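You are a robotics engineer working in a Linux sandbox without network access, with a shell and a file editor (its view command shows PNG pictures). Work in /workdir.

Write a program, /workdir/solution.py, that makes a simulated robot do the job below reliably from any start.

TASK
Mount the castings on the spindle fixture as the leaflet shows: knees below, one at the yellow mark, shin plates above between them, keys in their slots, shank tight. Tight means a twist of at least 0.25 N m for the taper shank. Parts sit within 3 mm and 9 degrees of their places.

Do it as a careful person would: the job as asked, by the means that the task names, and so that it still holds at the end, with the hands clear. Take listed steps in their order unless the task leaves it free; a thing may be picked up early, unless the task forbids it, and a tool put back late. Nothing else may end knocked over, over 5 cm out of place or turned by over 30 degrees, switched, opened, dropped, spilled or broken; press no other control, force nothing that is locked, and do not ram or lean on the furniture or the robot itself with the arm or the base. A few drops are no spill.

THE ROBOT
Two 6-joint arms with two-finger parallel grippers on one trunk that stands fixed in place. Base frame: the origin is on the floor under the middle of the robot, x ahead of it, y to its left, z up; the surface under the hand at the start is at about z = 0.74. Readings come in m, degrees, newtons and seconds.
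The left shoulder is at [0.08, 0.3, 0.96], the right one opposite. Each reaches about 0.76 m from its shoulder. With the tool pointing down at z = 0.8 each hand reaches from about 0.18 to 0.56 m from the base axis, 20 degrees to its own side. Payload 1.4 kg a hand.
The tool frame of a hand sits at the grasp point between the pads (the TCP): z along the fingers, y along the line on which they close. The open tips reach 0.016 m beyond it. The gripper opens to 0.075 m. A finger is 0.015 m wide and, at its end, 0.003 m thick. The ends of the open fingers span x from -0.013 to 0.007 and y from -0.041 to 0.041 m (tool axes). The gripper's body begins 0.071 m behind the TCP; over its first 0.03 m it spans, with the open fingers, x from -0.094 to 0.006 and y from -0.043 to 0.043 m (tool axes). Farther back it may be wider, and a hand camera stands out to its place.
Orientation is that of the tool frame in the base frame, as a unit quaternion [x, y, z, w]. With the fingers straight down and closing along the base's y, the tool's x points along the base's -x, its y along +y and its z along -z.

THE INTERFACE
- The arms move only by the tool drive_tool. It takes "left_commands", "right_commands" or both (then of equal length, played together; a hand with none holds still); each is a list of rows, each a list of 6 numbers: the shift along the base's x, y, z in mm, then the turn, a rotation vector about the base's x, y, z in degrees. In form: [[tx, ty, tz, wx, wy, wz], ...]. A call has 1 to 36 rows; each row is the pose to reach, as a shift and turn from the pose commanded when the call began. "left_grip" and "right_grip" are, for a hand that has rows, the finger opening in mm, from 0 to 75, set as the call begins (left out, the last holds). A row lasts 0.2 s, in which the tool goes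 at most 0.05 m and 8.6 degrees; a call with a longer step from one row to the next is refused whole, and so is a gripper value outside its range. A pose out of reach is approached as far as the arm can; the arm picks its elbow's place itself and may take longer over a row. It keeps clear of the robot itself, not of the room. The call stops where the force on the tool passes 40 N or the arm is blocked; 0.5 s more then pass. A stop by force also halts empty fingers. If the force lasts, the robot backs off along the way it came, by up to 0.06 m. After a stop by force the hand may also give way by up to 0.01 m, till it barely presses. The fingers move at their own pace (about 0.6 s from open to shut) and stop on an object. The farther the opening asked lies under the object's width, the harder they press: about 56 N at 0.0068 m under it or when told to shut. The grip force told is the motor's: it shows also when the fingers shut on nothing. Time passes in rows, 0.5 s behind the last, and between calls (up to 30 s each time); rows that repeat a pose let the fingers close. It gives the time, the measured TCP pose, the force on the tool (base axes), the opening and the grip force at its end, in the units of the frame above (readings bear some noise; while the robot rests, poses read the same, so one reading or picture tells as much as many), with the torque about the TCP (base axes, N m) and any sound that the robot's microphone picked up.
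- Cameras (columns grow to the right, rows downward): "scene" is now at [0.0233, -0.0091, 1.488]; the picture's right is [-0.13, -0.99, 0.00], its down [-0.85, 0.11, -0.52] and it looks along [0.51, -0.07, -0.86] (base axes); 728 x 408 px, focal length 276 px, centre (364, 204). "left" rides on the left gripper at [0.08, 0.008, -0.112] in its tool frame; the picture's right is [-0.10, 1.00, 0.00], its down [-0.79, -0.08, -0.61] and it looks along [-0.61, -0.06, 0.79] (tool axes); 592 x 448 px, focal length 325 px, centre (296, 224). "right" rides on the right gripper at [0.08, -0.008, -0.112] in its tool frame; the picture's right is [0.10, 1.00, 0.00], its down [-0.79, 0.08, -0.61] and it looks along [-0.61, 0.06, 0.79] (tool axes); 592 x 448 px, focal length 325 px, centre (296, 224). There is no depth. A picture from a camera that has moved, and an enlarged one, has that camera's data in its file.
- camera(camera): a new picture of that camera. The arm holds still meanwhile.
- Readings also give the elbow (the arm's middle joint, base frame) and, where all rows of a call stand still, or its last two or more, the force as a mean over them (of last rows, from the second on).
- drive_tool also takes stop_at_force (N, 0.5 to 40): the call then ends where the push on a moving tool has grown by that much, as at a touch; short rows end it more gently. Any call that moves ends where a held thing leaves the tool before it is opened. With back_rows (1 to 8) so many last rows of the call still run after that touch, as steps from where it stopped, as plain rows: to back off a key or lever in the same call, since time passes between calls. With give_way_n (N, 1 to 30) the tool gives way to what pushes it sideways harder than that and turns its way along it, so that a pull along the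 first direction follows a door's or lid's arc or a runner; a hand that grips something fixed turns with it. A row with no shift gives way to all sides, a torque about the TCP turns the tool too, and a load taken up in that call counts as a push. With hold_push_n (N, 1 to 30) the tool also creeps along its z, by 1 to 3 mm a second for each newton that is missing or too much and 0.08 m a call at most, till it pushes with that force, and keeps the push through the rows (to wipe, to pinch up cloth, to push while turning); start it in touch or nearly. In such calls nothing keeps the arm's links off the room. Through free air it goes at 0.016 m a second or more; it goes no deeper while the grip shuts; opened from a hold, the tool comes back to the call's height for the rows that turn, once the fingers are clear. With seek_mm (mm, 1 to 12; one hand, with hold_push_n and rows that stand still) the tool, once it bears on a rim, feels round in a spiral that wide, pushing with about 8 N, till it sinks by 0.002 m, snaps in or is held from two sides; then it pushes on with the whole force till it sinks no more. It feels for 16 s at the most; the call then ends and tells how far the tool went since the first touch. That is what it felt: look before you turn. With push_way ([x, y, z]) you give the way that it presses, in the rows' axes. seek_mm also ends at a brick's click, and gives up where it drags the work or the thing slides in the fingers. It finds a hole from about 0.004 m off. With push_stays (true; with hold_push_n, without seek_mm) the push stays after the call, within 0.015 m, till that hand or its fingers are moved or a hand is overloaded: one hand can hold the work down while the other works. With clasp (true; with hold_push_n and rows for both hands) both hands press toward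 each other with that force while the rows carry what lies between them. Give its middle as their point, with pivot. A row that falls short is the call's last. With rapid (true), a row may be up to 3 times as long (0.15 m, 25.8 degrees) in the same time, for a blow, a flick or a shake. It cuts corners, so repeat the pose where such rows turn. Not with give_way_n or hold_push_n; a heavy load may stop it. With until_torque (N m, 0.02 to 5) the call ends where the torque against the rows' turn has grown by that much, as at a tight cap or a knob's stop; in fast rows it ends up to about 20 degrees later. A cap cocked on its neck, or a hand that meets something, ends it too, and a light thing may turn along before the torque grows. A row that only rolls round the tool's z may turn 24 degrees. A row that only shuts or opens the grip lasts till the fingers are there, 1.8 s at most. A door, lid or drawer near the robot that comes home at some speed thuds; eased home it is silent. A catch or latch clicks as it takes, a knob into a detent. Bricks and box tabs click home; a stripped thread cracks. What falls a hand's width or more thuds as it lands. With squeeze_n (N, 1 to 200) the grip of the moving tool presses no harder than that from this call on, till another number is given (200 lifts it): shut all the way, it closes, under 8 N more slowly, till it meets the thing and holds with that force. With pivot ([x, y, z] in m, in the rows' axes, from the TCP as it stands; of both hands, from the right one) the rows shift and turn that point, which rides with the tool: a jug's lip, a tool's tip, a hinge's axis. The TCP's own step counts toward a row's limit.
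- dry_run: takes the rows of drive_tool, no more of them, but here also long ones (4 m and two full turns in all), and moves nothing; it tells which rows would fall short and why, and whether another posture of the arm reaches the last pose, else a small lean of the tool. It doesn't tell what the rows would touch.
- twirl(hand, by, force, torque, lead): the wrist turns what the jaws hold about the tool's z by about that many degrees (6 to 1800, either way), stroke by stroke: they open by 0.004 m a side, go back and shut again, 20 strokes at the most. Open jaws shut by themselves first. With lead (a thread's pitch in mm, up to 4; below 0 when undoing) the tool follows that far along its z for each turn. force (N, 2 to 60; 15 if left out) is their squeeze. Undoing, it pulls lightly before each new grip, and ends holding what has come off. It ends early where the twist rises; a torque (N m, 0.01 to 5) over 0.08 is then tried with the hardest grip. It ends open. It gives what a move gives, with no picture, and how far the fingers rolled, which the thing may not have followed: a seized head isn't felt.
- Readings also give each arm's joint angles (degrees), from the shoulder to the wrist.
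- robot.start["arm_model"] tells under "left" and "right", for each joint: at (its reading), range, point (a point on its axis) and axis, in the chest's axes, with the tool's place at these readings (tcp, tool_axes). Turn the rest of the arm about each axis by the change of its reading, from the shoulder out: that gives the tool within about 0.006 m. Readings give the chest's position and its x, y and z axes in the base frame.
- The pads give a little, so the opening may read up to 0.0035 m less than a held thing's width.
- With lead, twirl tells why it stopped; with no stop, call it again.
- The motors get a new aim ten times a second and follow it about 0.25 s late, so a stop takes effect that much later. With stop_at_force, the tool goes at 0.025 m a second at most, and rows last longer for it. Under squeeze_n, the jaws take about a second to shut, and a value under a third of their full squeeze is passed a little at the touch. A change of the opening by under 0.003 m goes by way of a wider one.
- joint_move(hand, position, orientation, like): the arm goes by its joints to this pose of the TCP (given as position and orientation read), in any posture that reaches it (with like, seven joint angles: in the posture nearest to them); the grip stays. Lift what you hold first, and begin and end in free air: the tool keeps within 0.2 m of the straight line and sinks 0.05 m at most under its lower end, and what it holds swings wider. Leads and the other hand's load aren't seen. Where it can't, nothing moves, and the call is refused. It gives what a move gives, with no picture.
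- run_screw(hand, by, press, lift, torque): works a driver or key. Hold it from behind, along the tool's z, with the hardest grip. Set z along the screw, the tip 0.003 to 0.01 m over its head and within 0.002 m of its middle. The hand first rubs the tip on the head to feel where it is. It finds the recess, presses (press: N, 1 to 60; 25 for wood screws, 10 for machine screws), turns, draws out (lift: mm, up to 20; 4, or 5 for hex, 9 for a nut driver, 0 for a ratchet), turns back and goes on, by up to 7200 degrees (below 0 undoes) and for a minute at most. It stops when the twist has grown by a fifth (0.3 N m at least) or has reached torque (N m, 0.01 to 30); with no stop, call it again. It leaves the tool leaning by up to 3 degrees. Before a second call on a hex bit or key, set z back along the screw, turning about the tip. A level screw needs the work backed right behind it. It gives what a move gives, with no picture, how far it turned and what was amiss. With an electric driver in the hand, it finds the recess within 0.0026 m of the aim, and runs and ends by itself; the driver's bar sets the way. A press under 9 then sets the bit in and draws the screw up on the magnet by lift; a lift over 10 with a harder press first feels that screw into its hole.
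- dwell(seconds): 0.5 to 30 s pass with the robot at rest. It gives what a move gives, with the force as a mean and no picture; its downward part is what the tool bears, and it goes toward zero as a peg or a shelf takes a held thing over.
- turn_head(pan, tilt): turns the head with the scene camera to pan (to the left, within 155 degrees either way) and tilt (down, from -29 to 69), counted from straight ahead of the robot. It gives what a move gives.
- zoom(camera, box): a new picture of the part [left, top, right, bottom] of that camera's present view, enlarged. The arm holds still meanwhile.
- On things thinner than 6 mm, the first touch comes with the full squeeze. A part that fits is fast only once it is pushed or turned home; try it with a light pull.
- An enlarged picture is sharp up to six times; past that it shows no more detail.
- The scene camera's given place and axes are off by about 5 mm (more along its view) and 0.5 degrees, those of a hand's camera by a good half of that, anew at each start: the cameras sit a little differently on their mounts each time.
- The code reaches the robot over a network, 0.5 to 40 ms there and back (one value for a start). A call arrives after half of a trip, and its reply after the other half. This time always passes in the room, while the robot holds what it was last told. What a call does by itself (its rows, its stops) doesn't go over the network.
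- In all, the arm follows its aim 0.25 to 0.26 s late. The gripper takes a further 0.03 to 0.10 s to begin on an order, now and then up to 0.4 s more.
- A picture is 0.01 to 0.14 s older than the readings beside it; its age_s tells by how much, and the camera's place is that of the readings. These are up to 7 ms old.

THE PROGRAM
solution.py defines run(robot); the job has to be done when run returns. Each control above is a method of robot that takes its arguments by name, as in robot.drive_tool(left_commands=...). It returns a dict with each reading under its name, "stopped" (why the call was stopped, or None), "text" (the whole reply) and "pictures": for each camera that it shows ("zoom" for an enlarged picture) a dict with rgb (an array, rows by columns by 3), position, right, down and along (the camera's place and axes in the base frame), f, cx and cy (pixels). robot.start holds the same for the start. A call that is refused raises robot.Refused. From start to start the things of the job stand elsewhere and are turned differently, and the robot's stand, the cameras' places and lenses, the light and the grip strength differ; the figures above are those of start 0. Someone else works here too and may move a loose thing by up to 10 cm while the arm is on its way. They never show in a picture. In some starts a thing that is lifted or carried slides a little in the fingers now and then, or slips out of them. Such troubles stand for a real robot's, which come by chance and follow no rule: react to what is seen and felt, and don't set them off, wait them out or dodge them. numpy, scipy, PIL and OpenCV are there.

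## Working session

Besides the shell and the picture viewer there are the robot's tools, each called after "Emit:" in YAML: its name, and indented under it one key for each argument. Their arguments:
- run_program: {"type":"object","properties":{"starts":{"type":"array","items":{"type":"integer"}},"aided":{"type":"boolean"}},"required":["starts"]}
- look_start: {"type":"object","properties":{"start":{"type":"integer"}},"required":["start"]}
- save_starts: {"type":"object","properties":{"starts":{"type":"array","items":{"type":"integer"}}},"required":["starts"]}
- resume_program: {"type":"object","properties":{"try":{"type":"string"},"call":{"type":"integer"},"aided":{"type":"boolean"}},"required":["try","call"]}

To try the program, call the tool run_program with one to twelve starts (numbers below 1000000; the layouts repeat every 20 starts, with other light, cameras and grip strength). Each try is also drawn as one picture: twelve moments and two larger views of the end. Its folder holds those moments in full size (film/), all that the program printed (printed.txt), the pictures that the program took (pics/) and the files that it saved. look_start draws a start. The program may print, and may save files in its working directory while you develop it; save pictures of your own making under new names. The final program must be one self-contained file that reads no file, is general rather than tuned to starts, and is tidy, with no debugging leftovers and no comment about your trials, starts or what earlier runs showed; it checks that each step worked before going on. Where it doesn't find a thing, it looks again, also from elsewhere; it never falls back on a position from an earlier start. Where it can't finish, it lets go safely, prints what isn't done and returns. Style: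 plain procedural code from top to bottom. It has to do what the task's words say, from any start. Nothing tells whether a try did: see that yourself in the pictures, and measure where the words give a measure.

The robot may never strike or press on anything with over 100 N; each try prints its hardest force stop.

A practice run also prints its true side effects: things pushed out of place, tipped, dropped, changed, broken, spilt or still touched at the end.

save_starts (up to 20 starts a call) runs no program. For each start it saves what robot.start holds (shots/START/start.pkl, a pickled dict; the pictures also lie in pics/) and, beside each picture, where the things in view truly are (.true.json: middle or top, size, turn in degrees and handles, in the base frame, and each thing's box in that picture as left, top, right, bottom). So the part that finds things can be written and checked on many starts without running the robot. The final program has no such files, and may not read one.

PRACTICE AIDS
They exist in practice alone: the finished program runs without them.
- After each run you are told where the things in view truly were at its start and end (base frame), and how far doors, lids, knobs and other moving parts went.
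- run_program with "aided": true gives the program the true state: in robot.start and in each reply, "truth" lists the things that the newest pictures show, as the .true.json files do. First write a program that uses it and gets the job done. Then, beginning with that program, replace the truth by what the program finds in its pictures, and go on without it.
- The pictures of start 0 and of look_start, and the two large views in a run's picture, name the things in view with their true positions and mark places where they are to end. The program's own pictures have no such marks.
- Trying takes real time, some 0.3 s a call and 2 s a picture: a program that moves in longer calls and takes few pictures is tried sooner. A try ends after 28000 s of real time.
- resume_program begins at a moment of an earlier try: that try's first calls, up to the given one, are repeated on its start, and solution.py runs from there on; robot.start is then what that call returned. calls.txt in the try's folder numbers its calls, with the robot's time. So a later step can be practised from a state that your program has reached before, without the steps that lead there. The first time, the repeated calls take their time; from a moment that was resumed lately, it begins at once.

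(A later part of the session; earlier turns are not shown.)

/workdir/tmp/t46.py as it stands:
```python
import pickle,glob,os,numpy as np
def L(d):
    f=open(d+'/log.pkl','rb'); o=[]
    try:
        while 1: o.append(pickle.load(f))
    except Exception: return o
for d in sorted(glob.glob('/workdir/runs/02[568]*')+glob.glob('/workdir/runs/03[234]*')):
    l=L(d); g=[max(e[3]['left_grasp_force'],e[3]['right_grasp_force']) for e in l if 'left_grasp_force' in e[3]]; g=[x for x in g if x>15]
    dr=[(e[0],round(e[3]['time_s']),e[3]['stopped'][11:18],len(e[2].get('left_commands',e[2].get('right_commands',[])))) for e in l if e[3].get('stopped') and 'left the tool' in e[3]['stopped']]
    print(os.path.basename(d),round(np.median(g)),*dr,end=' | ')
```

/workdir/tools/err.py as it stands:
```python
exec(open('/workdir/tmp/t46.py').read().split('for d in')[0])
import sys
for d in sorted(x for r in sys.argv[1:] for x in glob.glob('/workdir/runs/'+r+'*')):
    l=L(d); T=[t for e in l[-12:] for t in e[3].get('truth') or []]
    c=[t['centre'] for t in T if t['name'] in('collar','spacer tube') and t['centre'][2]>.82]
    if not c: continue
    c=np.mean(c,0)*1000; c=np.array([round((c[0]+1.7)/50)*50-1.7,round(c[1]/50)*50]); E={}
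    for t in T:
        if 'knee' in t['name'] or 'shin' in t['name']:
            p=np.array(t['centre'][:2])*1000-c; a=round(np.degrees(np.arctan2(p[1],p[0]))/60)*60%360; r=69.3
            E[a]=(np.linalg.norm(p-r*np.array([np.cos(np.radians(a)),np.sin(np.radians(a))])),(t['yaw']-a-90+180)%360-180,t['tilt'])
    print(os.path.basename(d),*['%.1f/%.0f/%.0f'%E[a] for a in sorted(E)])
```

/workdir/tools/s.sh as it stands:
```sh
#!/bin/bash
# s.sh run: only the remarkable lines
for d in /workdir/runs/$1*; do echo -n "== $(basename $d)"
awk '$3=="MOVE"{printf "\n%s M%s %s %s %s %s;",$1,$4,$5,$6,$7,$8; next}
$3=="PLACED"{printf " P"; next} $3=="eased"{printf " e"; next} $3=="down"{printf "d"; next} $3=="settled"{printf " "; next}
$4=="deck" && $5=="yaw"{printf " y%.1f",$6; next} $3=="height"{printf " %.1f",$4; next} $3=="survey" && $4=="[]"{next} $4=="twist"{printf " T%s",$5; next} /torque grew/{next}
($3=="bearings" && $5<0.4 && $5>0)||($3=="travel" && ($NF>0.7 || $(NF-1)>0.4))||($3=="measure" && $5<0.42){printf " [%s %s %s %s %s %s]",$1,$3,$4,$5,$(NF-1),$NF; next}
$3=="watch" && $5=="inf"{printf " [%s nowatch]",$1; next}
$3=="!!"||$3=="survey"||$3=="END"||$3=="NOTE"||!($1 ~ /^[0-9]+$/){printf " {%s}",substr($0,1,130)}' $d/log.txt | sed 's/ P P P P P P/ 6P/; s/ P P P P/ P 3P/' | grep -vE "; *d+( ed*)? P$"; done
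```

Emit:
run_program:
  starts: [143,146,147,148,149,150,151,152,154,157]
  aided: true

```text
start 143: the program ran to its end; ended at 1346 s after 796 calls; force stops 0; side effects: none; picture: runs/036_start143/film.png
truly, at the start (base frame, m): star deck middle [0.524, -0.187, 0.752], turned 2.0 degrees; socket bush middle [0.313, 0.105, 0.757], turned 24.0 degrees; small knee casting middle [0.585, 0.395, 0.781], turned -99.0 degrees; socket bush middle [0.736, 0.272, 0.757], turned -166.0 degrees; small knee casting middle [0.585, 0.31, 0.781], turned -91.0 degrees; socket bush middle [0.601, 0.038, 0.757], turned 180.0 degrees; small knee casting middle [0.586, 0.225, 0.781], turned -83.0 degrees; star deck middle [0.6, -0.405, 0.752], turned -146.0 degrees; socket bush middle [0.353, 0.15, 0.757], turned 164.0 degrees; small shin plate middle [0.504, 0.394, 0.77], turned -99.0 degrees; socket bush middle [0.338, 0.03, 0.757], turned -114.0 degrees; small shin plate middle [0.505, 0.309, 0.77], turned -91.0 degrees; socket bush middle [0.333, -0.018, 0.757], turned -84.0 degrees; small shin plate middle [0.493, 0.2, 0.77], turned -153.0 degrees; spacer tube middle [0.652, -0.25, 0.772], turned 131.0 degrees; collar middle [0.377, -0.12, 0.751], turned 34.0 degrees
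truly, at the end (base frame, m): star deck middle [0.505, -0.011, 0.782], turned 30.0 degrees; socket bush middle [0.566, 0.0, 0.881], turned 90.0 degrees; small knee casting middle [0.534, 0.06, 0.819], turned 150.0 degrees; socket bush middle [0.465, 0.06, 0.881], turned -150.0 degrees; small knee casting middle [0.533, -0.06, 0.819], turned 30.0 degrees; socket bush middle [0.532, -0.059, 0.791], turned -150.0 degrees; small knee casting middle [0.429, 0.001, 0.819], turned -91.0 degrees; star deck middle [0.491, -0.011, 0.872], turned -30.0 degrees; socket bush middle [0.533, 0.059, 0.791], turned 150.0 degrees; small shin plate middle [0.464, 0.06, 0.898], turned -151.0 degrees; socket bush middle [0.464, -0.058, 0.881], turned 150.0 degrees; small shin plate middle [0.465, -0.059, 0.898], turned -30.0 degrees; socket bush middle [0.43, 0.001, 0.791], turned -90.0 degrees; small shin plate middle [0.568, 0.0, 0.898], turned 90.0 degrees; spacer tube middle [0.499, 0.001, 0.827], turned 152.0 degrees; collar middle [0.498, -0.001, 0.896], turned 34.0 degrees
stack 18

start 146: the program ran to its end; ended at 1279 s after 741 calls; force stops 0; side effects: none; picture: runs/036_start146/film.png
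truly, at the start (base frame, m): star deck middle [0.603, -0.284, 0.752], turned -119.0 degrees; socket bush middle [0.373, 0.331, 0.757], turned -179.0 degrees; small knee casting middle [0.577, 0.357, 0.781], turned -92.0 degrees; socket bush middle [0.569, 0.049, 0.757], turned -103.0 degrees; small knee casting middle [0.588, 0.273, 0.781], turned -84.0 degrees; socket bush middle [0.368, 0.179, 0.757], turned -107.0 degrees; small knee casting middle [0.598, 0.188, 0.781], turned -76.0 degrees; star deck middle [0.502, -0.536, 0.752], turned 33.0 degrees; socket bush middle [0.419, 0.282, 0.757], turned 130.0 degrees; small shin plate middle [0.498, 0.348, 0.77], turned -92.0 degrees; socket bush middle [0.3, 0.089, 0.757], turned 159.0 degrees; small shin plate middle [0.508, 0.263, 0.77], turned -84.0 degrees; socket bush middle [0.311, 0.037, 0.757], turned 177.0 degrees; small shin plate middle [0.518, 0.178, 0.77], turned -76.0 degrees; spacer tube middle [0.464, -0.305, 0.772], turned -174.0 degrees; collar middle [0.356, -0.422, 0.751], turned -173.0 degrees
truly, at the end (base frame, m): star deck middle [0.491, -0.062, 0.872], turned -30.0 degrees; socket bush middle [0.531, 0.01, 0.791], turned 151.0 degrees; small knee casting middle [0.531, 0.011, 0.819], turned 151.0 degrees; socket bush middle [0.533, -0.109, 0.791], turned -149.0 degrees; small knee casting middle [0.429, -0.05, 0.819], turned -89.0 degrees; socket bush middle [0.464, 0.008, 0.881], turned -150.0 degrees; small knee casting middle [0.534, -0.11, 0.819], turned 31.0 degrees; star deck middle [0.505, -0.061, 0.782], turned 31.0 degrees; socket bush middle [0.464, -0.109, 0.881], turned 150.0 degrees; small shin plate middle [0.568, -0.05, 0.898], turned 91.0 degrees; socket bush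 middle [0.43, -0.05, 0.791], turned 91.0 degrees; small shin plate middle [0.463, 0.009, 0.898], turned -151.0 degrees; socket bush middle [0.566, -0.05, 0.881], turned 90.0 degrees; small shin plate middle [0.464, -0.109, 0.898], turned -30.0 degrees; spacer tube middle [0.498, -0.051, 0.827], turned -143.0 degrees; collar middle [0.499, -0.05, 0.896], turned -111.0 degrees
stack 18

start 147: the program ran to its end; ended at 1227 s after 718 calls; force stops 0; side effects: none; picture: runs/036_start147/film.png
truly, at the start (base frame, m): star deck middle [0.651, -0.331, 0.752], turned -7.0 degrees; socket bush middle [0.357, 0.079, 0.757], turned -83.0 degrees; small knee casting middle [0.579, 0.268, 0.781], turned -95.0 degrees; socket bush middle [0.385, 0.162, 0.757], turned -157.0 degrees; small knee casting middle [0.585, 0.183, 0.781], turned -87.0 degrees; socket bush middle [0.435, -0.041, 0.757], turned -31.0 degrees; small knee casting middle [0.604, 0.108, 0.781], turned -38.0 degrees; star deck middle [0.622, -0.542, 0.752], turned -11.0 degrees; socket bush middle [0.416, 0.207, 0.757], turned -31.0 degrees; small shin plate middle [0.499, 0.263, 0.77], turned -95.0 degrees; socket bush middle [0.414, -0.142, 0.757], turned 176.0 degrees; small shin plate middle [0.505, 0.178, 0.77], turned -87.0 degrees; socket bush middle [0.38, -0.103, 0.757], turned -26.0 degrees; small shin plate middle [0.526, 0.073, 0.77], turned 95.0 degrees; spacer tube middle [0.499, -0.045, 0.772], turned 24.0 degrees; collar middle [0.472, -0.521, 0.751], turned -20.0 degrees
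truly, at the end (base frame, m): star deck middle [0.555, -0.162, 0.782], turned 30.0 degrees; socket bush middle [0.514, -0.091, 0.881], turned -149.0 degrees; small knee casting middle [0.582, -0.09, 0.819], turned 149.0 degrees; socket bush middle [0.582, -0.209, 0.791], turned -149.0 degrees; small knee casting middle [0.479, -0.15, 0.819], turned -89.0 degrees; socket bush middle [0.581, -0.091, 0.791], turned -30.0 degrees; small knee casting middle [0.583, -0.21, 0.819], turned 31.0 degrees; star deck middle [0.561, -0.15, 0.872], turned 90.0 degrees; socket bush middle [0.617, -0.149, 0.881], turned -90.0 degrees; small shin plate middle [0.514, -0.09, 0.898], turned -148.0 degrees; socket bush middle [0.515, -0.21, 0.881], turned 150.0 degrees; small shin plate middle [0.514, -0.211, 0.898], turned -30.0 degrees; socket bush middle [0.48, -0.15, 0.791], turned -90.0 degrees; small shin plate middle [0.618, -0.149, 0.898], turned 90.0 degrees; spacer tube middle [0.548, -0.15, 0.827], turned 39.0 degrees; collar middle [0.548, -0.15, 0.896], turned 46.0 degrees
stack 18

start 148: the program ran to its end; ended at 1317 s after 760 calls; force stops 0; side effects: none; picture: runs/036_start148/film.png
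truly, at the start (base frame, m): star deck middle [0.551, -0.25, 0.752], turned -101.0 degrees; socket bush middle [0.354, 0.388, 0.757], turned 38.0 degrees; small knee casting middle [0.564, 0.357, 0.781], turned -109.0 degrees; socket bush middle [0.371, 0.034, 0.757], turned 34.0 degrees; small knee casting middle [0.549, 0.273, 0.781], turned -101.0 degrees; socket bush middle [0.638, -0.015, 0.757], turned -110.0 degrees; small knee casting middle [0.534, 0.189, 0.781], turned -93.0 degrees; star deck middle [0.416, -0.455, 0.752], turned 174.0 degrees; socket bush middle [0.428, 0.497, 0.757], turned -18.0 degrees; small shin plate middle [0.465, 0.361, 0.77], turned 158.0 degrees; socket bush middle [0.307, 0.085, 0.757], turned 121.0 degrees; small shin plate middle [0.47, 0.287, 0.77], turned -101.0 degrees; socket bush middle [0.615, 0.081, 0.757], turned -121.0 degrees; small shin plate middle [0.455, 0.203, 0.77], turned -93.0 degrees; spacer tube middle [0.585, -0.1, 0.772], turned 176.0 degrees; collar middle [0.378, -0.11, 0.751], turned 155.0 degrees
truly, at the end (base frame, m): star deck middle [0.485, 0.0, 0.782], turned -90.0 degrees; socket bush middle [0.43, 0.0, 0.791], turned -90.0 degrees; small knee casting middle [0.533, 0.06, 0.819], turned 151.0 degrees; socket bush middle [0.532, -0.059, 0.791], turned 30.0 degrees; small knee casting middle [0.533, -0.06, 0.819], turned 30.0 degrees; socket bush middle [0.464, -0.059, 0.881], turned -30.0 degrees; small knee casting middle [0.429, 0.0, 0.819], turned -89.0 degrees; star deck middle [0.491, 0.012, 0.872], turned -150.0 degrees; socket bush middle [0.566, 0.0, 0.881], turned -90.0 degrees; small shin plate middle [0.568, 0.0, 0.898], turned 92.0 degrees; socket bush middle [0.532, 0.059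, 0.791], turned 150.0 degrees; small shin plate middle [0.463, 0.061, 0.898], turned -149.0 degrees; socket bush middle [0.464, 0.059, 0.881], turned -150.0 degrees; small shin plate middle [0.464, -0.061, 0.898], turned -30.0 degrees; spacer tube middle [0.499, 0.001, 0.827], turned 145.0 degrees; collar middle [0.498, 0.001, 0.896], turned 156.0 degrees
stack 18

start 149: the program ran to its end; ended at 1231 s after 741 calls; force stops 0; side effects: none; picture: runs/036_start149/film.png
truly, at the start (base frame, m): star deck middle [0.484, -0.276, 0.752], turned 0.0 degrees; socket bush middle [0.394, 0.114, 0.757], turned 167.0 degrees; small knee casting middle [0.649, 0.261, 0.781], turned -104.0 degrees; socket bush middle [0.481, 0.286, 0.757], turned -150.0 degrees; small knee casting middle [0.641, 0.176, 0.781], turned -96.0 degrees; socket bush middle [0.349, 0.065, 0.757], turned 68.0 degrees; small knee casting middle [0.634, 0.091, 0.781], turned -88.0 degrees; star deck middle [0.494, -0.52, 0.752], turned 55.0 degrees; socket bush middle [0.35, 0.263, 0.757], turned -11.0 degrees; small shin plate middle [0.572, 0.291, 0.77], turned 65.0 degrees; socket bush middle [0.48, 0.17, 0.757], turned -88.0 degrees; small shin plate middle [0.561, 0.182, 0.77], turned -96.0 degrees; socket bush middle [0.45, 0.216, 0.757], turned -33.0 degrees; small shin plate middle [0.554, 0.098, 0.77], turned -88.0 degrees; spacer tube middle [0.605, -0.006, 0.772], turned 169.0 degrees; collar middle [0.339, -0.254, 0.751], turned -103.0 degrees
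truly, at the end (base frame, m): star deck middle [0.511, -0.05, 0.872], turned 91.0 degrees; socket bush middle [0.531, 0.009, 0.791], turned 150.0 degrees; small knee casting middle [0.532, 0.01, 0.819], turned 150.0 degrees; socket bush middle [0.465, -0.11, 0.881], turned 151.0 degrees; small knee casting middle [0.429, -0.051, 0.819], turned -91.0 degrees; socket bush middle [0.533, -0.109, 0.791], turned 30.0 degrees; small knee casting middle [0.534, -0.11, 0.819], turned 30.0 degrees; star deck middle [0.505, -0.062, 0.782], turned 30.0 degrees; socket bush middle [0.566, -0.05, 0.881], turned -89.0 degrees; small shin plate middle [0.568, -0.05, 0.898], turned 90.0 degrees; socket bush middle [0.464, 0.008, 0.881], turned -149.0 degrees; small shin plate middle [0.463, 0.009, 0.898], turned -149.0 degrees; socket bush middle [0.43, -0.05, 0.791], turned -90.0 degrees; small shin plate middle [0.465, -0.111, 0.898], turned -29.0 degrees; spacer tube middle [0.498, -0.05, 0.827], turned 120.0 degrees; collar middle [0.499, -0.05, 0.896], turned -84.0 degrees
stack 18

start 150: the program ran to its end; ended at 1285 s after 754 calls; force stops 0; side effects: none; picture: runs/036_start150/film.png
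truly, at the start (base frame, m): star deck middle [0.475, -0.261, 0.752], turned -123.0 degrees; socket bush middle [0.336, -0.024, 0.757], turned 10.0 degrees; small knee casting middle [0.615, 0.235, 0.781], turned -104.0 degrees; socket bush middle [0.383, 0.265, 0.757], turned -61.0 degrees; small knee casting middle [0.608, 0.15, 0.781], turned -96.0 degrees; socket bush middle [0.648, -0.015, 0.757], turned 65.0 degrees; small knee casting middle [0.601, 0.065, 0.781], turned -88.0 degrees; star deck middle [0.486, -0.491, 0.752], turned 70.0 degrees; socket bush middle [0.431, 0.374, 0.757], turned -130.0 degrees; small shin plate middle [0.535, 0.241, 0.77], turned -104.0 degrees; socket bush middle [0.409, 0.143, 0.757], turned 178.0 degrees; small shin plate middle [0.528, 0.156, 0.77], turned -96.0 degrees; socket bush middle [0.386, -0.04, 0.757], turned -35.0 degrees; small shin plate middle [0.521, 0.071, 0.77], turned -88.0 degrees; spacer tube middle [0.299, -0.2, 0.772], turned -88.0 degrees; collar middle [0.31, -0.356, 0.751], turned -126.0 degrees
truly, at the end (base frame, m): star deck middle [0.505, -0.088, 0.782], turned 149.0 degrees; socket bush middle [0.566, -0.099, 0.881], turned -90.0 degrees; small knee casting middle [0.534, -0.041, 0.819], turned 150.0 degrees; socket bush middle [0.464, -0.159, 0.881], turned -30.0 degrees; small knee casting middle [0.429, -0.099, 0.819], turned -90.0 degrees; socket bush middle [0.532, -0.159, 0.791], turned 29.0 degrees; small knee casting middle [0.533, -0.16, 0.819], turned 29.0 degrees; star deck middle [0.491, -0.088, 0.872], turned -150.0 degrees; socket bush middle [0.464, -0.041, 0.881], turned -150.0 degrees; small shin plate middle [0.568, -0.099, 0.898], turned 90.0 degrees; socket bush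 middle [0.43, -0.099, 0.791], turned 90.0 degrees; small shin plate middle [0.462, -0.04, 0.898], turned -149.0 degrees; socket bush middle [0.533, -0.042, 0.791], turned -31.0 degrees; small shin plate middle [0.464, -0.16, 0.898], turned -30.0 degrees; spacer tube middle [0.498, -0.101, 0.827], turned -69.0 degrees; collar middle [0.498, -0.1, 0.896], turned -47.0 degrees
stack 18

start 151: the program ran to its end; ended at 1344 s after 776 calls; force stops 0; side effects: none; picture: runs/036_start151/film.png
truly, at the start (base frame, m): star deck middle [0.607, -0.239, 0.752], turned 156.0 degrees; socket bush middle [0.463, 0.152, 0.757], turned -133.0 degrees; small knee casting middle [0.657, 0.318, 0.781], turned -103.0 degrees; socket bush middle [0.549, 0.44, 0.757], turned 109.0 degrees; small knee casting middle [0.651, 0.233, 0.781], turned -95.0 degrees; socket bush middle [0.521, 0.056, 0.757], turned 1.0 degrees; small knee casting middle [0.646, 0.148, 0.781], turned -87.0 degrees; star deck middle [0.541, -0.481, 0.752], turned 26.0 degrees; socket bush middle [0.409, 0.121, 0.757], turned -50.0 degrees; small shin plate middle [0.576, 0.323, 0.77], turned -103.0 degrees; socket bush middle [0.352, 0.343, 0.757], turned -75.0 degrees; small shin plate middle [0.571, 0.238, 0.77], turned -95.0 degrees; socket bush middle [0.36, 0.044, 0.757], turned 37.0 degrees; small shin plate middle [0.547, 0.137, 0.77], turned 32.0 degrees; spacer tube middle [0.439, -0.118, 0.772], turned 121.0 degrees; collar middle [0.373, -0.349, 0.751], turned 109.0 degrees
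truly, at the end (base frame, m): star deck middle [0.555, -0.039, 0.782], turned 150.0 degrees; socket bush middle [0.617, -0.051, 0.881], turned 89.0 degrees; small knee casting middle [0.584, 0.01, 0.819], turned 151.0 degrees; socket bush middle [0.48, -0.05, 0.791], turned 90.0 degrees; small knee casting middle [0.584, -0.11, 0.819], turned 31.0 degrees; socket bush middle [0.582, -0.109, 0.791], turned 30.0 degrees; small knee casting middle [0.478, -0.051, 0.819], turned -90.0 degrees; star deck middle [0.561, -0.05, 0.872], turned 89.0 degrees; socket bush middle [0.583, 0.009, 0.791], turned -30.0 degrees; small shin plate middle [0.515, 0.01, 0.898], turned -150.0 degrees; socket bush middle [0.515, 0.009, 0.881], turned -151.0 degrees; small shin plate middle [0.514, -0.111, 0.898], turned -31.0 degrees; socket bush middle [0.514, -0.109, 0.881], turned -31.0 degrees; small shin plate middle [0.618, -0.052, 0.898], turned 90.0 degrees; spacer tube middle [0.548, -0.051, 0.827], turned 114.0 degrees; collar middle [0.548, -0.049, 0.896], turned 151.0 degrees
stack 18

start 152: the program ran to its end; ended at 1218 s after 695 calls; force stops 0; side effects: none; picture: runs/036_start152/film.png
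truly, at the start (base frame, m): star deck middle [0.532, -0.125, 0.752], turned -113.0 degrees; socket bush middle [0.385, 0.319, 0.757], turned 119.0 degrees; small knee casting middle [0.581, 0.459, 0.781], turned -96.0 degrees; socket bush middle [0.642, 0.078, 0.757], turned -65.0 degrees; small knee casting middle [0.585, 0.374, 0.781], turned -88.0 degrees; socket bush middle [0.332, 0.249, 0.757], turned -3.0 degrees; small knee casting middle [0.589, 0.288, 0.781], turned -80.0 degrees; star deck middle [0.502, -0.427, 0.752], turned -13.0 degrees; socket bush middle [0.321, 0.443, 0.757], turned 0.0 degrees; small shin plate middle [0.501, 0.455, 0.77], turned -96.0 degrees; socket bush middle [0.401, -0.044, 0.757], turned -160.0 degrees; small shin plate middle [0.487, 0.379, 0.77], turned 16.0 degrees; socket bush middle [0.336, 0.12, 0.757], turned 161.0 degrees; small shin plate middle [0.508, 0.285, 0.77], turned -80.0 degrees; spacer tube middle [0.597, 0.112, 0.772], turned 68.0 degrees; collar middle [0.37, -0.398, 0.751], turned -97.0 degrees
truly, at the end (base frame, m): star deck middle [0.505, 0.062, 0.782], turned 149.0 degrees; socket bush middle [0.566, 0.05, 0.881], turned 91.0 degrees; small knee casting middle [0.534, 0.109, 0.819], turned 150.0 degrees; socket bush middle [0.531, -0.01, 0.791], turned 29.0 degrees; small knee casting middle [0.531, -0.011, 0.819], turned 29.0 degrees; socket bush middle [0.533, 0.108, 0.791], turned -31.0 degrees; small knee casting middle [0.428, 0.05, 0.819], turned -91.0 degrees; star deck middle [0.511, 0.05, 0.872], turned 91.0 degrees; socket bush middle [0.463, 0.109, 0.881], turned 31.0 degrees; small shin plate middle [0.463, 0.11, 0.898], turned -148.0 degrees; socket bush middle [0.465, -0.009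, 0.881], turned 151.0 degrees; small shin plate middle [0.568, 0.05, 0.898], turned 91.0 degrees; socket bush middle [0.43, 0.05, 0.791], turned 89.0 degrees; small shin plate middle [0.464, -0.011, 0.898], turned -27.0 degrees; spacer tube middle [0.499, 0.049, 0.827], turned 35.0 degrees; collar middle [0.498, 0.051, 0.896], turned -34.0 degrees
stack 18

start 154: the program ran to its end; ended at 1693 s after 961 calls; force stops 0; side effects: none; picture: runs/036_start154/film.png
truly, at the start (base frame, m): star deck middle [0.575, -0.132, 0.752], turned -104.0 degrees; socket bush middle [0.317, 0.277, 0.757], turned 36.0 degrees; small knee casting middle [0.584, 0.407, 0.781], turned -81.0 degrees; socket bush middle [0.384, 0.462, 0.757], turned 16.0 degrees; small knee casting middle [0.611, 0.326, 0.781], turned -73.0 degrees; socket bush middle [0.389, 0.161, 0.757], turned -51.0 degrees; small knee casting middle [0.638, 0.245, 0.781], turned -65.0 degrees; star deck middle [0.592, -0.418, 0.752], turned -149.0 degrees; socket bush middle [0.508, 0.132, 0.757], turned -161.0 degrees; small shin plate middle [0.508, 0.382, 0.77], turned -81.0 degrees; socket bush middle [0.331, 0.397, 0.757], turned 64.0 degrees; small shin plate middle [0.535, 0.301, 0.77], turned -73.0 degrees; socket bush middle [0.311, 0.081, 0.757], turned 67.0 degrees; small shin plate middle [0.561, 0.22, 0.77], turned -65.0 degrees; spacer tube middle [0.27, -0.143, 0.772], turned -57.0 degrees; collar middle [0.373, -0.263, 0.751], turned 14.0 degrees
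truly, at the end (base frame, m): star deck middle [0.485, 0.0, 0.782], turned -91.0 degrees; socket bush middle [0.465, 0.06, 0.881], turned 29.0 degrees; small knee casting middle [0.534, 0.059, 0.819], turned 149.0 degrees; socket bush middle [0.43, 0.002, 0.791], turned -91.0 degrees; small knee casting middle [0.532, -0.061, 0.819], turned 30.0 degrees; socket bush middle [0.566, -0.001, 0.881], turned -91.0 degrees; small knee casting middle [0.429, 0.002, 0.819], turned -91.0 degrees; star deck middle [0.491, -0.011, 0.872], turned -31.0 degrees; socket bush middle [0.534, 0.058, 0.791], turned 149.0 degrees; small shin plate middle [0.568, -0.001, 0.898], turned 89.0 degrees; socket bush middle [0.463, -0.058, 0.881], turned -30.0 degrees; small shin plate middle [0.464, 0.061, 0.898], turned -150.0 degrees; small shin plate middle [0.463, -0.06, 0.898], turned -27.0 degrees; spacer tube middle [0.498, -0.001, 0.827], turned -10.0 degrees; collar middle [0.499, 0.0, 0.896], turned 56.0 degrees; rack flange middle [0.498, 0.001, 0.912], turned -134.0 degrees
Not done: the shank isn't tight.
stack 18

start 157: the program ran to its end; ended at 1353 s after 771 calls; force stops 0; side effects: none; picture: runs/036_start157/film.png
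truly, at the start (base frame, m): star deck middle [0.466, -0.274, 0.752], turned 108.0 degrees; socket bush middle [0.331, 0.119, 0.757], turned -111.0 degrees; small knee casting middle [0.548, 0.263, 0.781], turned -97.0 degrees; socket bush middle [0.386, 0.132, 0.757], turned 103.0 degrees; small knee casting middle [0.551, 0.178, 0.781], turned -89.0 degrees; socket bush middle [0.552, -0.037, 0.757], turned -26.0 degrees; small knee casting middle [0.554, 0.093, 0.781], turned -81.0 degrees; star deck middle [0.53, -0.535, 0.752], turned 52.0 degrees; socket bush middle [0.356, 0.317, 0.757], turned -159.0 degrees; small shin plate middle [0.468, 0.26, 0.77], turned -97.0 degrees; socket bush middle [0.47, 0.017, 0.757], turned 77.0 degrees; small shin plate middle [0.471, 0.175, 0.77], turned -89.0 degrees; socket bush middle [0.303, 0.359, 0.757], turned -44.0 degrees; small shin plate middle [0.474, 0.09, 0.77], turned -81.0 degrees; spacer tube middle [0.314, -0.185, 0.772], turned 127.0 degrees; collar middle [0.301, -0.307, 0.751], turned -14.0 degrees
truly, at the end (base frame, m): star deck middle [0.455, -0.111, 0.782], turned 30.0 degrees; socket bush middle [0.516, -0.101, 0.881], turned -91.0 degrees; small knee casting middle [0.483, -0.159, 0.819], turned 30.0 degrees; socket bush middle [0.38, -0.1, 0.791], turned 90.0 degrees; small knee casting middle [0.483, -0.039, 0.819], turned 150.0 degrees; socket bush middle [0.482, -0.158, 0.791], turned 30.0 degrees; small knee casting middle [0.379, -0.101, 0.819], turned -89.0 degrees; star deck middle [0.461, -0.1, 0.872], turned 89.0 degrees; socket bush middle [0.413, -0.158, 0.881], turned 149.0 degrees; small shin plate middle [0.518, -0.101, 0.898], turned 89.0 degrees; socket bush middle [0.482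, -0.04, 0.791], turned 150.0 degrees; small shin plate middle [0.415, -0.04, 0.898], turned -149.0 degrees; socket bush middle [0.416, -0.041, 0.881], turned -151.0 degrees; small shin plate middle [0.413, -0.159, 0.898], turned -32.0 degrees; spacer tube middle [0.448, -0.1, 0.827], turned 142.0 degrees; collar middle [0.448, -0.101, 0.896], turned -18.0 degrees
stack 18
```

```bash
cd /workdir; tools/s.sh 036 | cut -c1-900 | head -90; timeout 100 python3 tools/err.py 036 | head -14
```

```text
== 036_start143
23 M0 deck l goal 2.59; ddd eddddd ed eddd e P
232 M6 knee l goal 0.09; ddd y2.4 y2.2 y1.2 y-0.2 P 3P y0.0 y0.0
487 M14 shin l goal 0.05; ddd e y1.5 y1.1 y-0.4 6P P y0.7 {527 924 NOTE recentre 0 0.33} y-0.1 P 3P P P y-0.1 y-0.2 y-0.1
583 M17 shank r goal 0.0; dd ed ed e d e {613 1068 NOTE start thread 17} P {620 1077 NOTE stroke left 28 70.0 -0.94} 181.6 181.0 180.4 179.9 179.2 178.7 178.1 177.5 176.9 176.4 T0.33 T0.29 T0.76 T0.4 T0.74 T0.68 176.2 T0.38 T0.91 T0.73 175.6 6P y0.1 y0.0 y0.1 y0.0 {796 1346 END 18 real 1996.08 cpu 156.6}
== 036_start146
221 M6 knee l goal 0.1; dd y1.3 y1.0 y0.7 P 3P y0.2 y0.2
331 M10 bush l goal 0.5; d ed ed P
431 M13 shin r goal 0.28; [431 travel right [515.2 0.47 0.34] dddd P
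457 M14 shin l goal 0.03; dddd y-0.1 6P P y0.8 {487 881 NOTE recentre 0 0.26} y0.6 P 3P P P y0.4 y0.7 y0.4
538 M17 shank l goal 0.0; dd e {556 998 NOTE start thread 15} P {563 1007 NOTE stroke right 29 57.5 -0.84} 182.0 181.3 180.7 180.2 179.4 178.8 178.1 177.4 176.8 T0.23 176.2 T0.61 T0.49 T0.57 T0.35 T0.58 T0.36 T0.4 T0.62 T0.63 176.2 T0.39 T0.27 T0.36 T0.56 T0.71 176.4 6P y0.6 y0.1 y0.6 y0.1 {741 1279 END 18 real 1921.99 cpu 157.29}
== 036_start147
201 M5 knee l goal 1.9; d edd e P
225 M6 knee l goal 0.91; d ed y0.2 P 3P y0.5 {254 505 NOTE recentre 0 0.04} y0.3 P P P y0.5
421 M13 shin r goal 2.38; [421 travel right [498.9 0.78 0.66] ddd P
448 M14 shin l goal 0.02; dd y0.6 6P P y0.3 y0.5 y0.3 y0.5
518 M17 shank r goal 0.0; d ed ed e {537 963 NOTE start thread 22} P {544 973 NOTE stroke right 28 55.0 -0.82} 181.7 181.1 180.3 179.7 179.2 178.6 177.9 177.4 176.9 176.3 T0.68 T0.52 176.3 T1.14 T0.76 176.3 6P P y0.2 y0.2 y0.2 y0.2 {718 1227 END 18 real 1870.76 cpu 147.84}
== 036_start148
23 M0 deck r goal 1.65; ddd eddddddd e P
76 M1 bush r stop 7.79; [78 measure bush 0.0 0.] #9] {78 167 NOTE failed}
251 M6 knee l goal 0.09; dddd y0.0 P 3P y0.2 y0.2
280 M7 spacer r goal 0.12; ddd eddd eddd ed eddd P
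319 M8 deck r goal 1.48; d eddd edd edd P
432 M12 shin l goal 0.58; dd [453 bearings right 0.37 3.9 828] P
477 M14 shin l goal 0.31; dddd y-0.1 6P P y-0.0 y0.6 {508 902 NOTE recentre 8 0.01} y0.4 P 3P P P y0.1 y0.8
547 M16 flange l goal 0.09; [547 travel left [ 1.16 1.35] ddd P
569 M17 shank r goal 0.0; dd {585 1041 NOTE start thread 15} P {592 1050 NOTE stroke left 29 70.0 -0.94} 181.4 180.9 180.2 179.6 178.9 178.3 177.8 177.1 176.4 176.2 T0.24 T0.66 T0.23 T0.88 T0.86 175.9 T0.22 T0.58 T0.67 172.6 6P y-0.1 y0.5 y-0.1 y0.5 {760 1317 END 18 real 1996.13 cpu 159.33}
== 036_start149
231 M6 knee l goal 0.14; dddd y1.1 y1.1 y0.8 P 3P y0.6 {268 500 NOTE recentre 0 0.17} y0.3 P P P y0.6
308 M8 deck r goal 1.55; dd edddd e P
469 M14 shin l goal 0.35; dddd y0.5 6P P y0.5 y1.1 {498 872 NOTE recentre 8 0.01} y0.5 P 3P P P y0.7 y1.2
553 M17 shank r goal 0.0; d ed e {568 978 NOTE start thread 24} P {575 989 NOTE stroke right 28 50.0 -0.77} 181.6 181.0 180.4 179.8 179.2 178.9 178.0 177.4 176.8 T0.22 T0.32 T0.41 176.1 T0.6 T0.81 176.2 T0.27 T0.85 T0.71 176.3 6P y0.6 y1.0 y0.6 y1.0 {741 1231 END 18 real 1937.19 cpu 126.22}
== 036_start150
232 M6 knee l goal 0.15; ddd y-0.5 P 3P y-0.1 y-0.1
258 M7 spacer l goal 0.0; dddd eddddd [288 bearings right 0.39 2.99 155] P
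462 M14 shin l goal 0.03; ddd y1.6 y1.7 y0.1 6P P y-0.5 y0.4 y-0.5 y0.4
520 M16 flange r goal 0.04; dd ed edd P
544 M17 shank l goal 0.0; [544 travel left [ 0.43 0.0] dd {560 986 NOTE start thread 10} P {567 994 NOTE stroke right 29 55.0 -0.82} 181.9 181.2 180.6 179.9 179.2 178.7 178.1 177.6 177.0 176.4 T0.43 T0.24 T1.0 T1.0 176.4 T0.45 T0.73 T0.89 176.4 6P y-0.5 {738 1255 NOTE recentre 0 0.2} y-0.8 P 3P P P y0.2 y-0.6 y0.2 {754 1285 END 18 real 1935.78 cpu 143.44}
== 036_start151
220 M5 knee l goal 1.24; d ed ed ed e [250 bearings right 0.39 2.54 1000] P
250 M6 knee l goal 0.14; ddd y0.1 P 3P y0.8 {280 531 NOTE recentre 0 0.1} [282 bearings right 0.24 8.68 698] y0.1 P P P y0.1
515 M14 shin l goal 0.08; dddd y-0.4 6P P y-0.0 y-0.3 y-0.0 y-0.3
585 M17 shank r goal 0.0; dd e {600 1081 NOTE start thread 16} P {607 1090 NOTE stroke right 26 70.0 -0.94} 183.0 182.5 181.8 181.4 180.4 179.8 179.3 179.0 178.1 177.7 T0.29 174.0 T0.35 T0.44 T0.91 T1.47 176.8 T0.23 T0.6 T0.63 176.8 6P y0.1 y-0.3 y0.1 y-0.3 {776 1344 END 18 real 2011.8 cpu 141.79}
== 036_start152 {9 8 survey [('bush', 1)] #1} {32 65 NOTE hunt bush [639. 86.3 757. ] 0.68 [643.8 80.7 755.8] 1.0 #2}
32 M0 deck r goal 2.59; dddddddd ed e P
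212 M6 knee l goal 0.07; ddd y-0.3 P 3P y0.1 y0.1
425 M14 shin l goal 0.06; ddd ed y0.8 6P P y-0.1 y0.7 {454 836 NOTE recentre 8 0.01} y0.4 P 3P P P y-0.1 y0.8
517 M17 shank l goal 0.0; dd {532 968 NOTE start thread 27} P {539 979 NOTE stroke left 29 57.5 -0.84} 181.2 180.7 180.0 179.5 178.9 178.3 177.7 177.2 176.6 T0.42 T1.06 T1.05 176.3 T0.28 T0.86 T0.58 175.7 6P y-0.1 y0.7 y-0.1 y0.7 {695 1218 END 18 real 1841.49 cpu 176.08}
== 036_start154
23 M0 deck l goal 2.59; ddd edddddd e P
230 M6 knee l goal 0.15; {236 471 !! drive_tool stopped in row 7 (left hand): the held thing left the tool; the commanded pose i []} {238 473 NOTE failed} {246 486 survey [('knee', 1)] #36} {255 498 NOTE hunt knee [487. 48.5 773. ] 0.27 [488.4 22. 771.6] 0.7 #37} {266 549 NOTE hunt knee [499.1 -7.4 815. ] 0.31 [518.8 27.1 846.3] 0.26 #38} {275 590 NOTE hunt knee [639.8 239.2 773. ] 0.75 [639. 238.7 781.8] 1.0 #39} P P P
279 M6 knee l goal 0.25; dddd y-1.2 y-0.7 P 3P y-0.9 {310 658 NOTE recentre 0 0.17} y-0.8 P P P y-0.8
402 M10 bush r goal 0.29; [402 travel right [311.6 0.71 0.37] dd e P
481 M12 shin r goal 0.09; d edd ed e P
530 M14 shin l goal 0.19; d ed y2.6 y0.7 6P P y-0.8 y0.7 {563 1109 NOTE recentre 8 0.01} y-0.6 P 3P P P y-1.0 y-0.1
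599 M16 flange r goal 0.11; dd ed edd P
624 M17 shank r goal 0.0; dd {638 1222 NOTE start thread 18} P {645 1231 NOTE stroke right 28 70.0 -0.94} 182.5 [676 measure shank 0.0 0.] #114] 182.5 182.2 [704 measure shank 0.0 0.] #116] 182.2 [718 measure shank 0.0 0.] #117] 182.2 [732 measure shank 0.0 0.] #118] 182.2 183.8 {747 1378 NOTE stroke left 27 70.0 -0.94} [765 measure shank 0.32 ] #120] 183.8 [778 measure shank 0.4 ] #121] 183.8 [791 measure shank 0.28 ] #122] 183.8 T0.21 [804 measure shank 0.31 ] #123] 183.8 T0.28 T0.57 T1.06 [811 measure shank 0.23 ] #124] 183.8 T0.25 T0.37 T0.76 [822 measure shank 0.21 ] #125] 183.8 {823 1493 NOTE stroke right 28 70.0 -0.94} T0.43 T0.22 T1.0 T0.28 T1.14 T0.8 [837 measure shank 0.25 ] #126] 183.8 T0.43 T0.45 T0.5 T1.0 [848 measure shank 0.3 ] #127] 183.8 T0.7 T0.42 T0.61 T0.8 [856 measure shank 0.24 ] #128] 183.8 T0.3 T0.23 T0.41 T0.69 [867 measure shank 0.37 ] #129] 183.8 T0.38 T0.49 T0
== 036_start157
23 M0 deck r goal 2.58; dddd eddddddd ed e P
227 M6 knee r goal 0.19; dd y1.2 y1.0 y0.1 P 3P P y0.4 y0.4
431 M12 shin r goal 0.18; d edd e P
479 M14 shin l goal 0.03; ddd y-0.8 6P P y0.5 y-0.6 {512 946 NOTE recentre 8 0.0} y-0.7 P 3P P P y1.0 {525 962 NOTE recentre 0 0.26} y0.7 P P P P P P y-0.9
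581 M17 shank r goal 0.05; dd ed e {596 1086 NOTE start thread 19} P {603 1096 NOTE stroke right 30 40.0 -0.64} 181.2 180.6 179.9 179.3 178.6 178.0 177.3 176.7 176.0 T0.27 T0.55 T0.97 {742 1305 !! drive_tool None []} 176.1 T0.94 T0.58 176.0 6P y1.4 {756 1321 NOTE recentre 0 0.25} y0.9 P 3P P P y-0.9 y1.0 y-0.9 {771 1353 END 18 real 2040.78 cpu 179.62}
036_start143 0.4/0/0 1.1/0/3 0.4/-1/0 1.0/-1/3 1.7/0/0 0.1/0/3
036_start146 0.4/1/0 2.2/1/3 1.2/-1/0 0.0/1/3 1.1/0/0 1.1/1/3
036_start147 1.1/0/0 1.0/-1/3 0.4/2/0 0.0/1/3 1.0/0/0 0.1/1/3
036_start148 0.4/2/0 0.1/1/3 1.2/1/0 0.0/1/3 1.0/0/0 0.1/0/2
036_start149 0.4/0/0 1.0/0/3 1.2/1/0 1.0/-1/3 1.7/1/0 1.1/0/3
036_start150 1.1/0/0 1.5/0/3 1.7/1/0 1.0/0/3 0.4/0/0 0.1/-1/3
036_start151 2.0/0/0 1.1/1/3 1.4/0/0 1.4/0/2 1.0/-1/0 1.1/1/4
036_start152 0.4/1/0 1.5/0/3 0.7/2/0 1.0/-1/3 1.0/3/0 2.2/-1/3
036_start154 1.1/-1/0 1.5/-1/3 1.0/0/0 2.0/-1/3 0.7/3/0 1.4/0/3
036_start157 1.1/-1/0 1.0/0/3 1.4/1/0 1.0/1/3 1.2/-2/0 1.0/0/3
```

```bash
cd /workdir; cat src/85_screw.py; n=$(grep "MOVE 17" runs/036_start154/log.txt | head -1 | cut -d' ' -f1); tools/l.sh 036_start154 $n | head -120
```

```text
# ---------------------------------------------------------------- screwing the shank down

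SHANK_SEAT = 176
TIGHT = 0.5     # N m as read: the 0.25 that are asked for, the friction of the wrist, and a margin


def longest_stroke(shank, hands, choice):
    """The hand and the grasp, with their turns about the shank, that turn it farthest clockwise at one go."""
    tree, turns = obstacles(apart_from(shank)), np.array([turn(Z, -a) for a in range(0, 720, 5)])
    best = hands[0], choice[0], turns[:0]
    for hand, G in itertools.product(hands, choice):
        good = stroke_costs(hand, pose(shank["T"][:3, 3]) @ turns @ G, np.full(len(turns), 62), 45, tree) < 2
        for ok, indices in itertools.groupby(range(len(turns)), good.__getitem__):
            stroke = turns[list(indices)]
            if ok and len(stroke) > len(best[2]):
                best = hand, G, stroke
    return best


def start_thread(robot, hand):
    """Turns the shank that has just been set on back, and then forward into its thread."""
    arm = ARMS[hand]
    _, G, turns = longest_stroke(arm["part"], [hand], [inv(arm["hold"])])
    tools = pose(apply(PARTS[0]["T"], (arm["part"]["T"][2, 3] - TABLE) * Z)) @ turns @ G
    log("NOTE start thread", len(tools))
    if len(tools):
        make_way(robot, hand, tool(hand), [*tools, *pose(45 * Z) @ tools])
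        glide(robot, hand, tools[nearest(tools, tool(hand))::-1], 8, press=3.5)
        glide(robot, hand, tools, 8, press=3.5)


def twist(robot, hand, tools, press):
    """One stroke on the shank, in short steps. It tells if all went well, and if the shank withstood the torque through two steps.

    The hand lets go while it still twists forward, so that it can't spring back and loosen the shank."""
    arm, firm, well = ARMS[hand], 0, True
    if not glide(robot, hand, tools[nearest(tools, tool(hand))::-1], 8):
        return False, False
    settle(robot, hand, tools[0], 3, 3)
    log("grip", difference(tool(hand), tools[0]) / (1, 1, 1, RAD, RAD, RAD))
    if norm(difference(tools[0], tool(hand))[:3]) > 7:
        return False, False
    set_grip(robot, hand, 0)
    while well and len(tools) and firm < 2:
        step, tools = np.split(tools, [1 if firm else 3])
        well = 28 < arm["opening"] < 45 and glide(robot, hand, step, 8, press=press)
        firm = firm + 1 if well and arm["twist"] > TIGHT else 0
        if arm["twist"] > 0.2: log("NOTE twist", arm["twist"])
    glide(robot, hand, step[-1:] if well else [tool(hand)], 8, 68)
    return well, firm == 2


def screw_down(robot, hand, grips):
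    """Works the shank through the grips, stroke by stroke, watched by the other hand.

    True once it is at its seat and has withstood the torque in two strokes running; False if the strokes bring it no farther."""
    shank = STACK[-1]
    tools, heights, firm, well = pose(shank["T"][:3, 3]) @ grips, [shank["T"][2, 3] - TABLE], 0, True
    hover = shifted(tools[len(tools) // 2], 45 * Z)
    make_way(robot, hand, hover)
    if not travel(robot, hand, hover, 68):
        return False
    watch(robot, other(hand), apply(shank["T"], grid(15, 15) + 8 * Z), things(apart_from(shank)), [*tools[::4], *pose(60 * Z) @ tools[::4]])
    look(robot, [hand], middle(shank), shank)
    settle(robot, hand, hover, 3, 2)
    while well and firm < 2 and (len(heights) < 8 or heights[-1] < heights[-8] - 1):
        well, withstood = twist(robot, hand, pose(shank["T"][:3, 3]) @ grips, 3 * (heights[-1] > SHANK_SEAT + 6))
        measure(look(robot, [other(hand)], middle(shank), shank), shank, spread(0.3, 1.5, 1, 0.01))
        heights.append(shank["T"][2, 3] - TABLE)
        log("height", heights[-1])
        shank["T"] = pose(apply(PARTS[0]["T"], heights[-1] * Z))
        firm = firm + 1 if withstood else 0
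    glide(robot, hand, [shifted(tool(hand), 45 * Z)], 10)
    return firm == 2 and heights[-1] < SHANK_SEAT + 2.5


def tighten(robot):
    """Screws the shank tight. If a hand doesn't manage, the other takes over, and the strokes get shorter."""
    hands, (choice, *_, upright) = HANDS, grasps("shank")
    for cut in (0, 1, 4, 4):
        hand, G, turns = longest_stroke(STACK[-1], hands, choice[upright & (choice[:, 2, 2] < -0.3)])
        log("NOTE stroke", hand, len(turns), np.arccos(-G[2, 2]) / RAD, G[2, 0])
        if len(turns) > 2 * cut + 8 and screw_down(robot, hand, turns[cut:len(turns) - cut] @ G):
            return True
        hands = [other(hand)]
    return False
624 deck 0.33 -0.5 -0.46
624 measure flange 0.7 [-0.2 0.7 0.4] [0.3 0 -0.3] #109
624 PLACED flange [-0.2 0.7 0.4] [0.3 0 -0.3]
624 MOVE 17 shank r goal 0.0 41.4 [386.6 -169.5 764.5] tilt 35.0
626 measure shank 0.74 [1.4 1 -1.9] [0.6 -0.1 -0 ] #110
627 pick off [-1.1 0.4 -0.3]
628 width 38.4 41.4 [-0.6 0.7 -0.5]
629 lifted shank [-0.5 1.9 0.7] [0.3 1.5 1.2 0.1 -0.2 0.3]
630 watch left 4.11 4.54
634 deck 0.45 -0.52 -0.47
634 measure shank 0.64 [1.3 1 -0.4] [-0.9 0.8 -0.5] #111
634 off [0.5 -1.3 15.6 -1.1 0.9 -0.3] [0.9 -1.2 2.6 0.2 -0.2 0.2]
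636 settled [0.3 -0.5 10.5 0.2 0.1 0.1]
637 down 3.4 [0 0.2 4.6 0.3 0 -0.1]
638 down -1.38 [0.1 -0.4 -1 0.1 -0 -0.2]
638 NOTE start thread 18
645 measure shank 0.69 [-0.2 -0.2 -2 ] [0.3 -0.3 4.8] #112
645 PLACED shank [-0.1 -0.1 -2 ] [0.3 -0.3 4.8]
645 NOTE stroke right 28 70.0 -0.94
646 watch left 2.48 3.06
649 grip [0.3 -1 -2.1 -0.1 0 0.1]
662 deck 0.53 0.6 0.07
662 deck 0.54 0.31 0.38
662 measure shank 0.69 [0.5 0.2 -0.3] [-1.4 0.7 0 ] #113
662 height 182.5
663 grip [-0.8 0.4 -2.3 0.1 -0.1 -0.1]
676 deck 0.5 -0.47 -0.1
676 measure shank 0.0 [0 0 0.] [0 0 0.] #114
676 height 182.5
677 grip [-0.1 0.3 -2 -0.1 -0.2 0.1]
690 deck 0.32 -0.43 -0.64
690 measure shank 0.51 [-0.1 -0 -0.3] [0.4 -0.2 0 ] #115
690 height 182.24
691 grip [-1.3 0.3 -2.3 -0 -0.1 0.1]
704 deck 0.56 0.53 0.32
704 deck 0.51 0.57 0.89
704 measure shank 0.0 [0 0 0.] [0 0 0.] #116
704 height 182.24
705 grip [-1 -0 -1.8 -0.4 0 -0.1]
718 measure shank 0.0 [0 0 0.] [0 0 0.] #117
718 height 182.24
719 grip [-1.4 0.7 -2 0.2 -0.3 0 ]
732 measure shank 0.0 [0 0 0.] [0 0 0.] #118
732 height 182.24
733 grip [-0.5 0.2 -2.1 -0.2 -0.3 0.1]
746 deck 0.33 -1.04 0.49
746 measure shank 0.61 [-0.1 -0.1 1.5] [0.6 0.3 0 ] #119
746 height 183.79
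747 NOTE stroke left 27 70.0 -0.94
749 watch right 2.98 9.22
753 grip [-2.6 -0.3 1.4 -0 -0.4 -0.7]
765 deck 0.65 -1.27 0.26
765 deck 0.82 -0.5 -0.24
765 measure shank 0.32 [-0.2 0.2 -0.9] [-4.8 0.7 0 ] #120
765 height 183.79
766 grip [-1.2 1.5 0.7 0.2 -0.2 0.2]
778 measure shank 0.4 [0.1 0 -1.9] [-13 1.6 0 ] #121
778 height 183.79
779 grip [-1.6 1.6 1 0.1 0 0 ]
791 measure shank 0.28 [-0.1 0.1 -1.1] [-3 0.8 0 ] #122
791 height 183.79
792 grip [-1.5 1 0.5 0.2 -0.2 0.1]
801 NOTE twist 0.21
804 measure shank 0.31 [0.1 0.1 -2.8] [-6.2 1.7 0 ] #123
804 height 183.79
805 grip [-2 1.3 0.7 0.2 -0.1 -0.1]
807 NOTE twist 0.28
808 NOTE twist 0.57
809 NOTE twist 1.06
811 measure shank 0.23 [-0.1 0.1 0.2] [1.2 0.5 0 ] #124
811 height 183.79
812 grip [-0.8 1.7 1.6 -0 -0.4 -0.1]
814 NOTE twist 0.25
816 NOTE twist 0.37
818 NOTE twist 0.76
822 measure shank 0.21 [0.2 -0 -0.2] [-0.1 -0.2 0 ] #125
822 height 183.79
823 NOTE stroke right 28 70.0 -0.94
825 watch left 2.6 9.3
828 grip [-1.1 0.3 -1 -0.3 -0.3 0.2]
830 NOTE twist 0.43
831 NOTE twist 0.22
832 NOTE twist 1.0
833 NOTE twist 0.28
834 NOTE twist 1.14
835 NOTE twist 0.8
837 deck 0.36 0.47 -0.28
837 deck 0.33 -0.33 -0.61
837 measure shank 0.25 [-0.4 -0.2 -0.2] [-0.8 0.4 -0 ] #126
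837 height 183.79
838 grip [-1.1 0.7 -2.6 -0.2 0.2 0.1]
840 NOTE twist 0.43
842 NOTE twist 0.45
844 NOTE twist 0.5
846 NOTE twist 1.0
848 measure shank 0.3 [-0.5 -0.2 -1.1] [0.4 -1 0 ] #127
848 height 183.79
849 grip [-1 -0.1 -1.7 -0.2 0.2 0.1]
851 NOTE twist 0.7
852 NOTE twist 0.42
853 NOTE twist 0.61
854 NOTE twist 0.8
856 deck 0.43 -0.36 -0.67
856 measure shank 0.24 [-0.3 -0 -1 ] [0 0.9 0 ] #128
856 height 183.79
857 grip [-0.5 0.8 -1.5 -0.3 0.1 -0.1]
859 NOTE twist 0.3
861 NOTE twist 0.23
863 NOTE twist 0.41
865 NOTE twist 0.69
867 deck 0.45 -0.3 -0.98
867 measure shank 0.37 [-0.8 -0.3 1.5] [0.9 -2 0 ] #129
867 height 183.79
868 grip [-1.1 0.7 -1.8 -0.3 -0.2 0.1]
870 NOTE twist 0.38
872 NOTE twist 0.49
874 NOTE twist 0.53
875 NOTE twist 0.58
877 measure shank 0.26 [-0.3 -0.1 -0.4] [-0.4 0.5 0 ] #130
877 height 183.79
```

```bash
cd /workdir; timeout 100 python3 tools/v.py 036_start154 113,114,119,124 0 | head; python3 -c "
import cv2; a=cv2.imread('tmp/a.png'); print(a.shape)"; awk '$1>=645 && $1<=770' runs/036_start154/log.txt | grep -E "bearings|deck" | cut -c1-120 | head -50
```

```text
(896, 1184, 3)
645 1231 bearings left 0.56 [ 0.1 -0.4 0.2] [-0. -0. 0.] reach 1.83 926
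645 1231 bearings right 0.56 [ 1.7 -0.7 -1.3] [-0. -0.2 -0.2] reach 5.57 599
648 1238 bearings right 0.6 [-0. -0.4 -0.5] [-0.2 0.1 0.1] reach 5.38 1000
662 1258 bearings left 0.55 [ 0.6 -0.2 -0.5] [ 0.1 0. -0.2] reach 6.4 778
662 1258 deck 0.53 0.6 0.07
662 1258 bearings left 0.54 [ 0.1 -0.1 0. ] [-0. -0. -0.1] reach 2.44 777
662 1258 deck 0.54 0.31 0.38
676 1278 bearings left 0.55 [ 0. -0.2 0.1] [-0. 0. -0.] reach 2.13 707
676 1278 deck 0.5 -0.47 -0.1
676 1278 bearings left 0.55 [ 0. -0.1 -0.1] [-0. 0. -0.] reach 1.93 706
690 1298 bearings left 0.55 [-0. -0.2 -0.1] [ 0. 0. -0.] reach 1.78 778
690 1298 deck 0.32 -0.43 -0.64
704 1317 bearings left 0.55 [-0. -0. 0.] [ 0. 0. -0.] reach 1.67 753
704 1317 deck 0.56 0.53 0.32
704 1317 bearings left 0.54 [-0. -0. 0.] [-0. 0. 0.] reach 1.57 737
704 1317 deck 0.51 0.57 0.89
704 1317 bearings left 0.54 [-0. -0. 0.] [ 0. -0. 0.] reach 1.49 730
718 1338 bearings left 0.55 [-0. -0.1 -0.1] [-0. 0. -0.] reach 1.42 729
732 1358 bearings left 0.54 [-0. -0.1 -0.1] [-0. 0. 0.] reach 1.35 722
746 1377 bearings left 0.54 [-0. -0. -0.] [ 0. 0. -0.] reach 1.3 766
746 1377 deck 0.33 -1.04 0.49
751 1393 bearings left 0.56 [-1. -0.1 1.1] [-0. 0. -0.4] reach 5.57 1000
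765 1412 bearings right 0.54 [-0.3 0.8 -0.3] [-0.2 -0. 0.2] reach 8.4 887
765 1412 deck 0.65 -1.27 0.26
765 1412 bearings right 0.53 [ 0.2 0.3 -0.2] [-0. 0. -0.] reach 2.77 922
765 1412 deck 0.82 -0.5 -0.24
765 1412 bearings right 0.54 [-0. 0.1 0. ] [0. 0. 0.] reach 2.38 907
```

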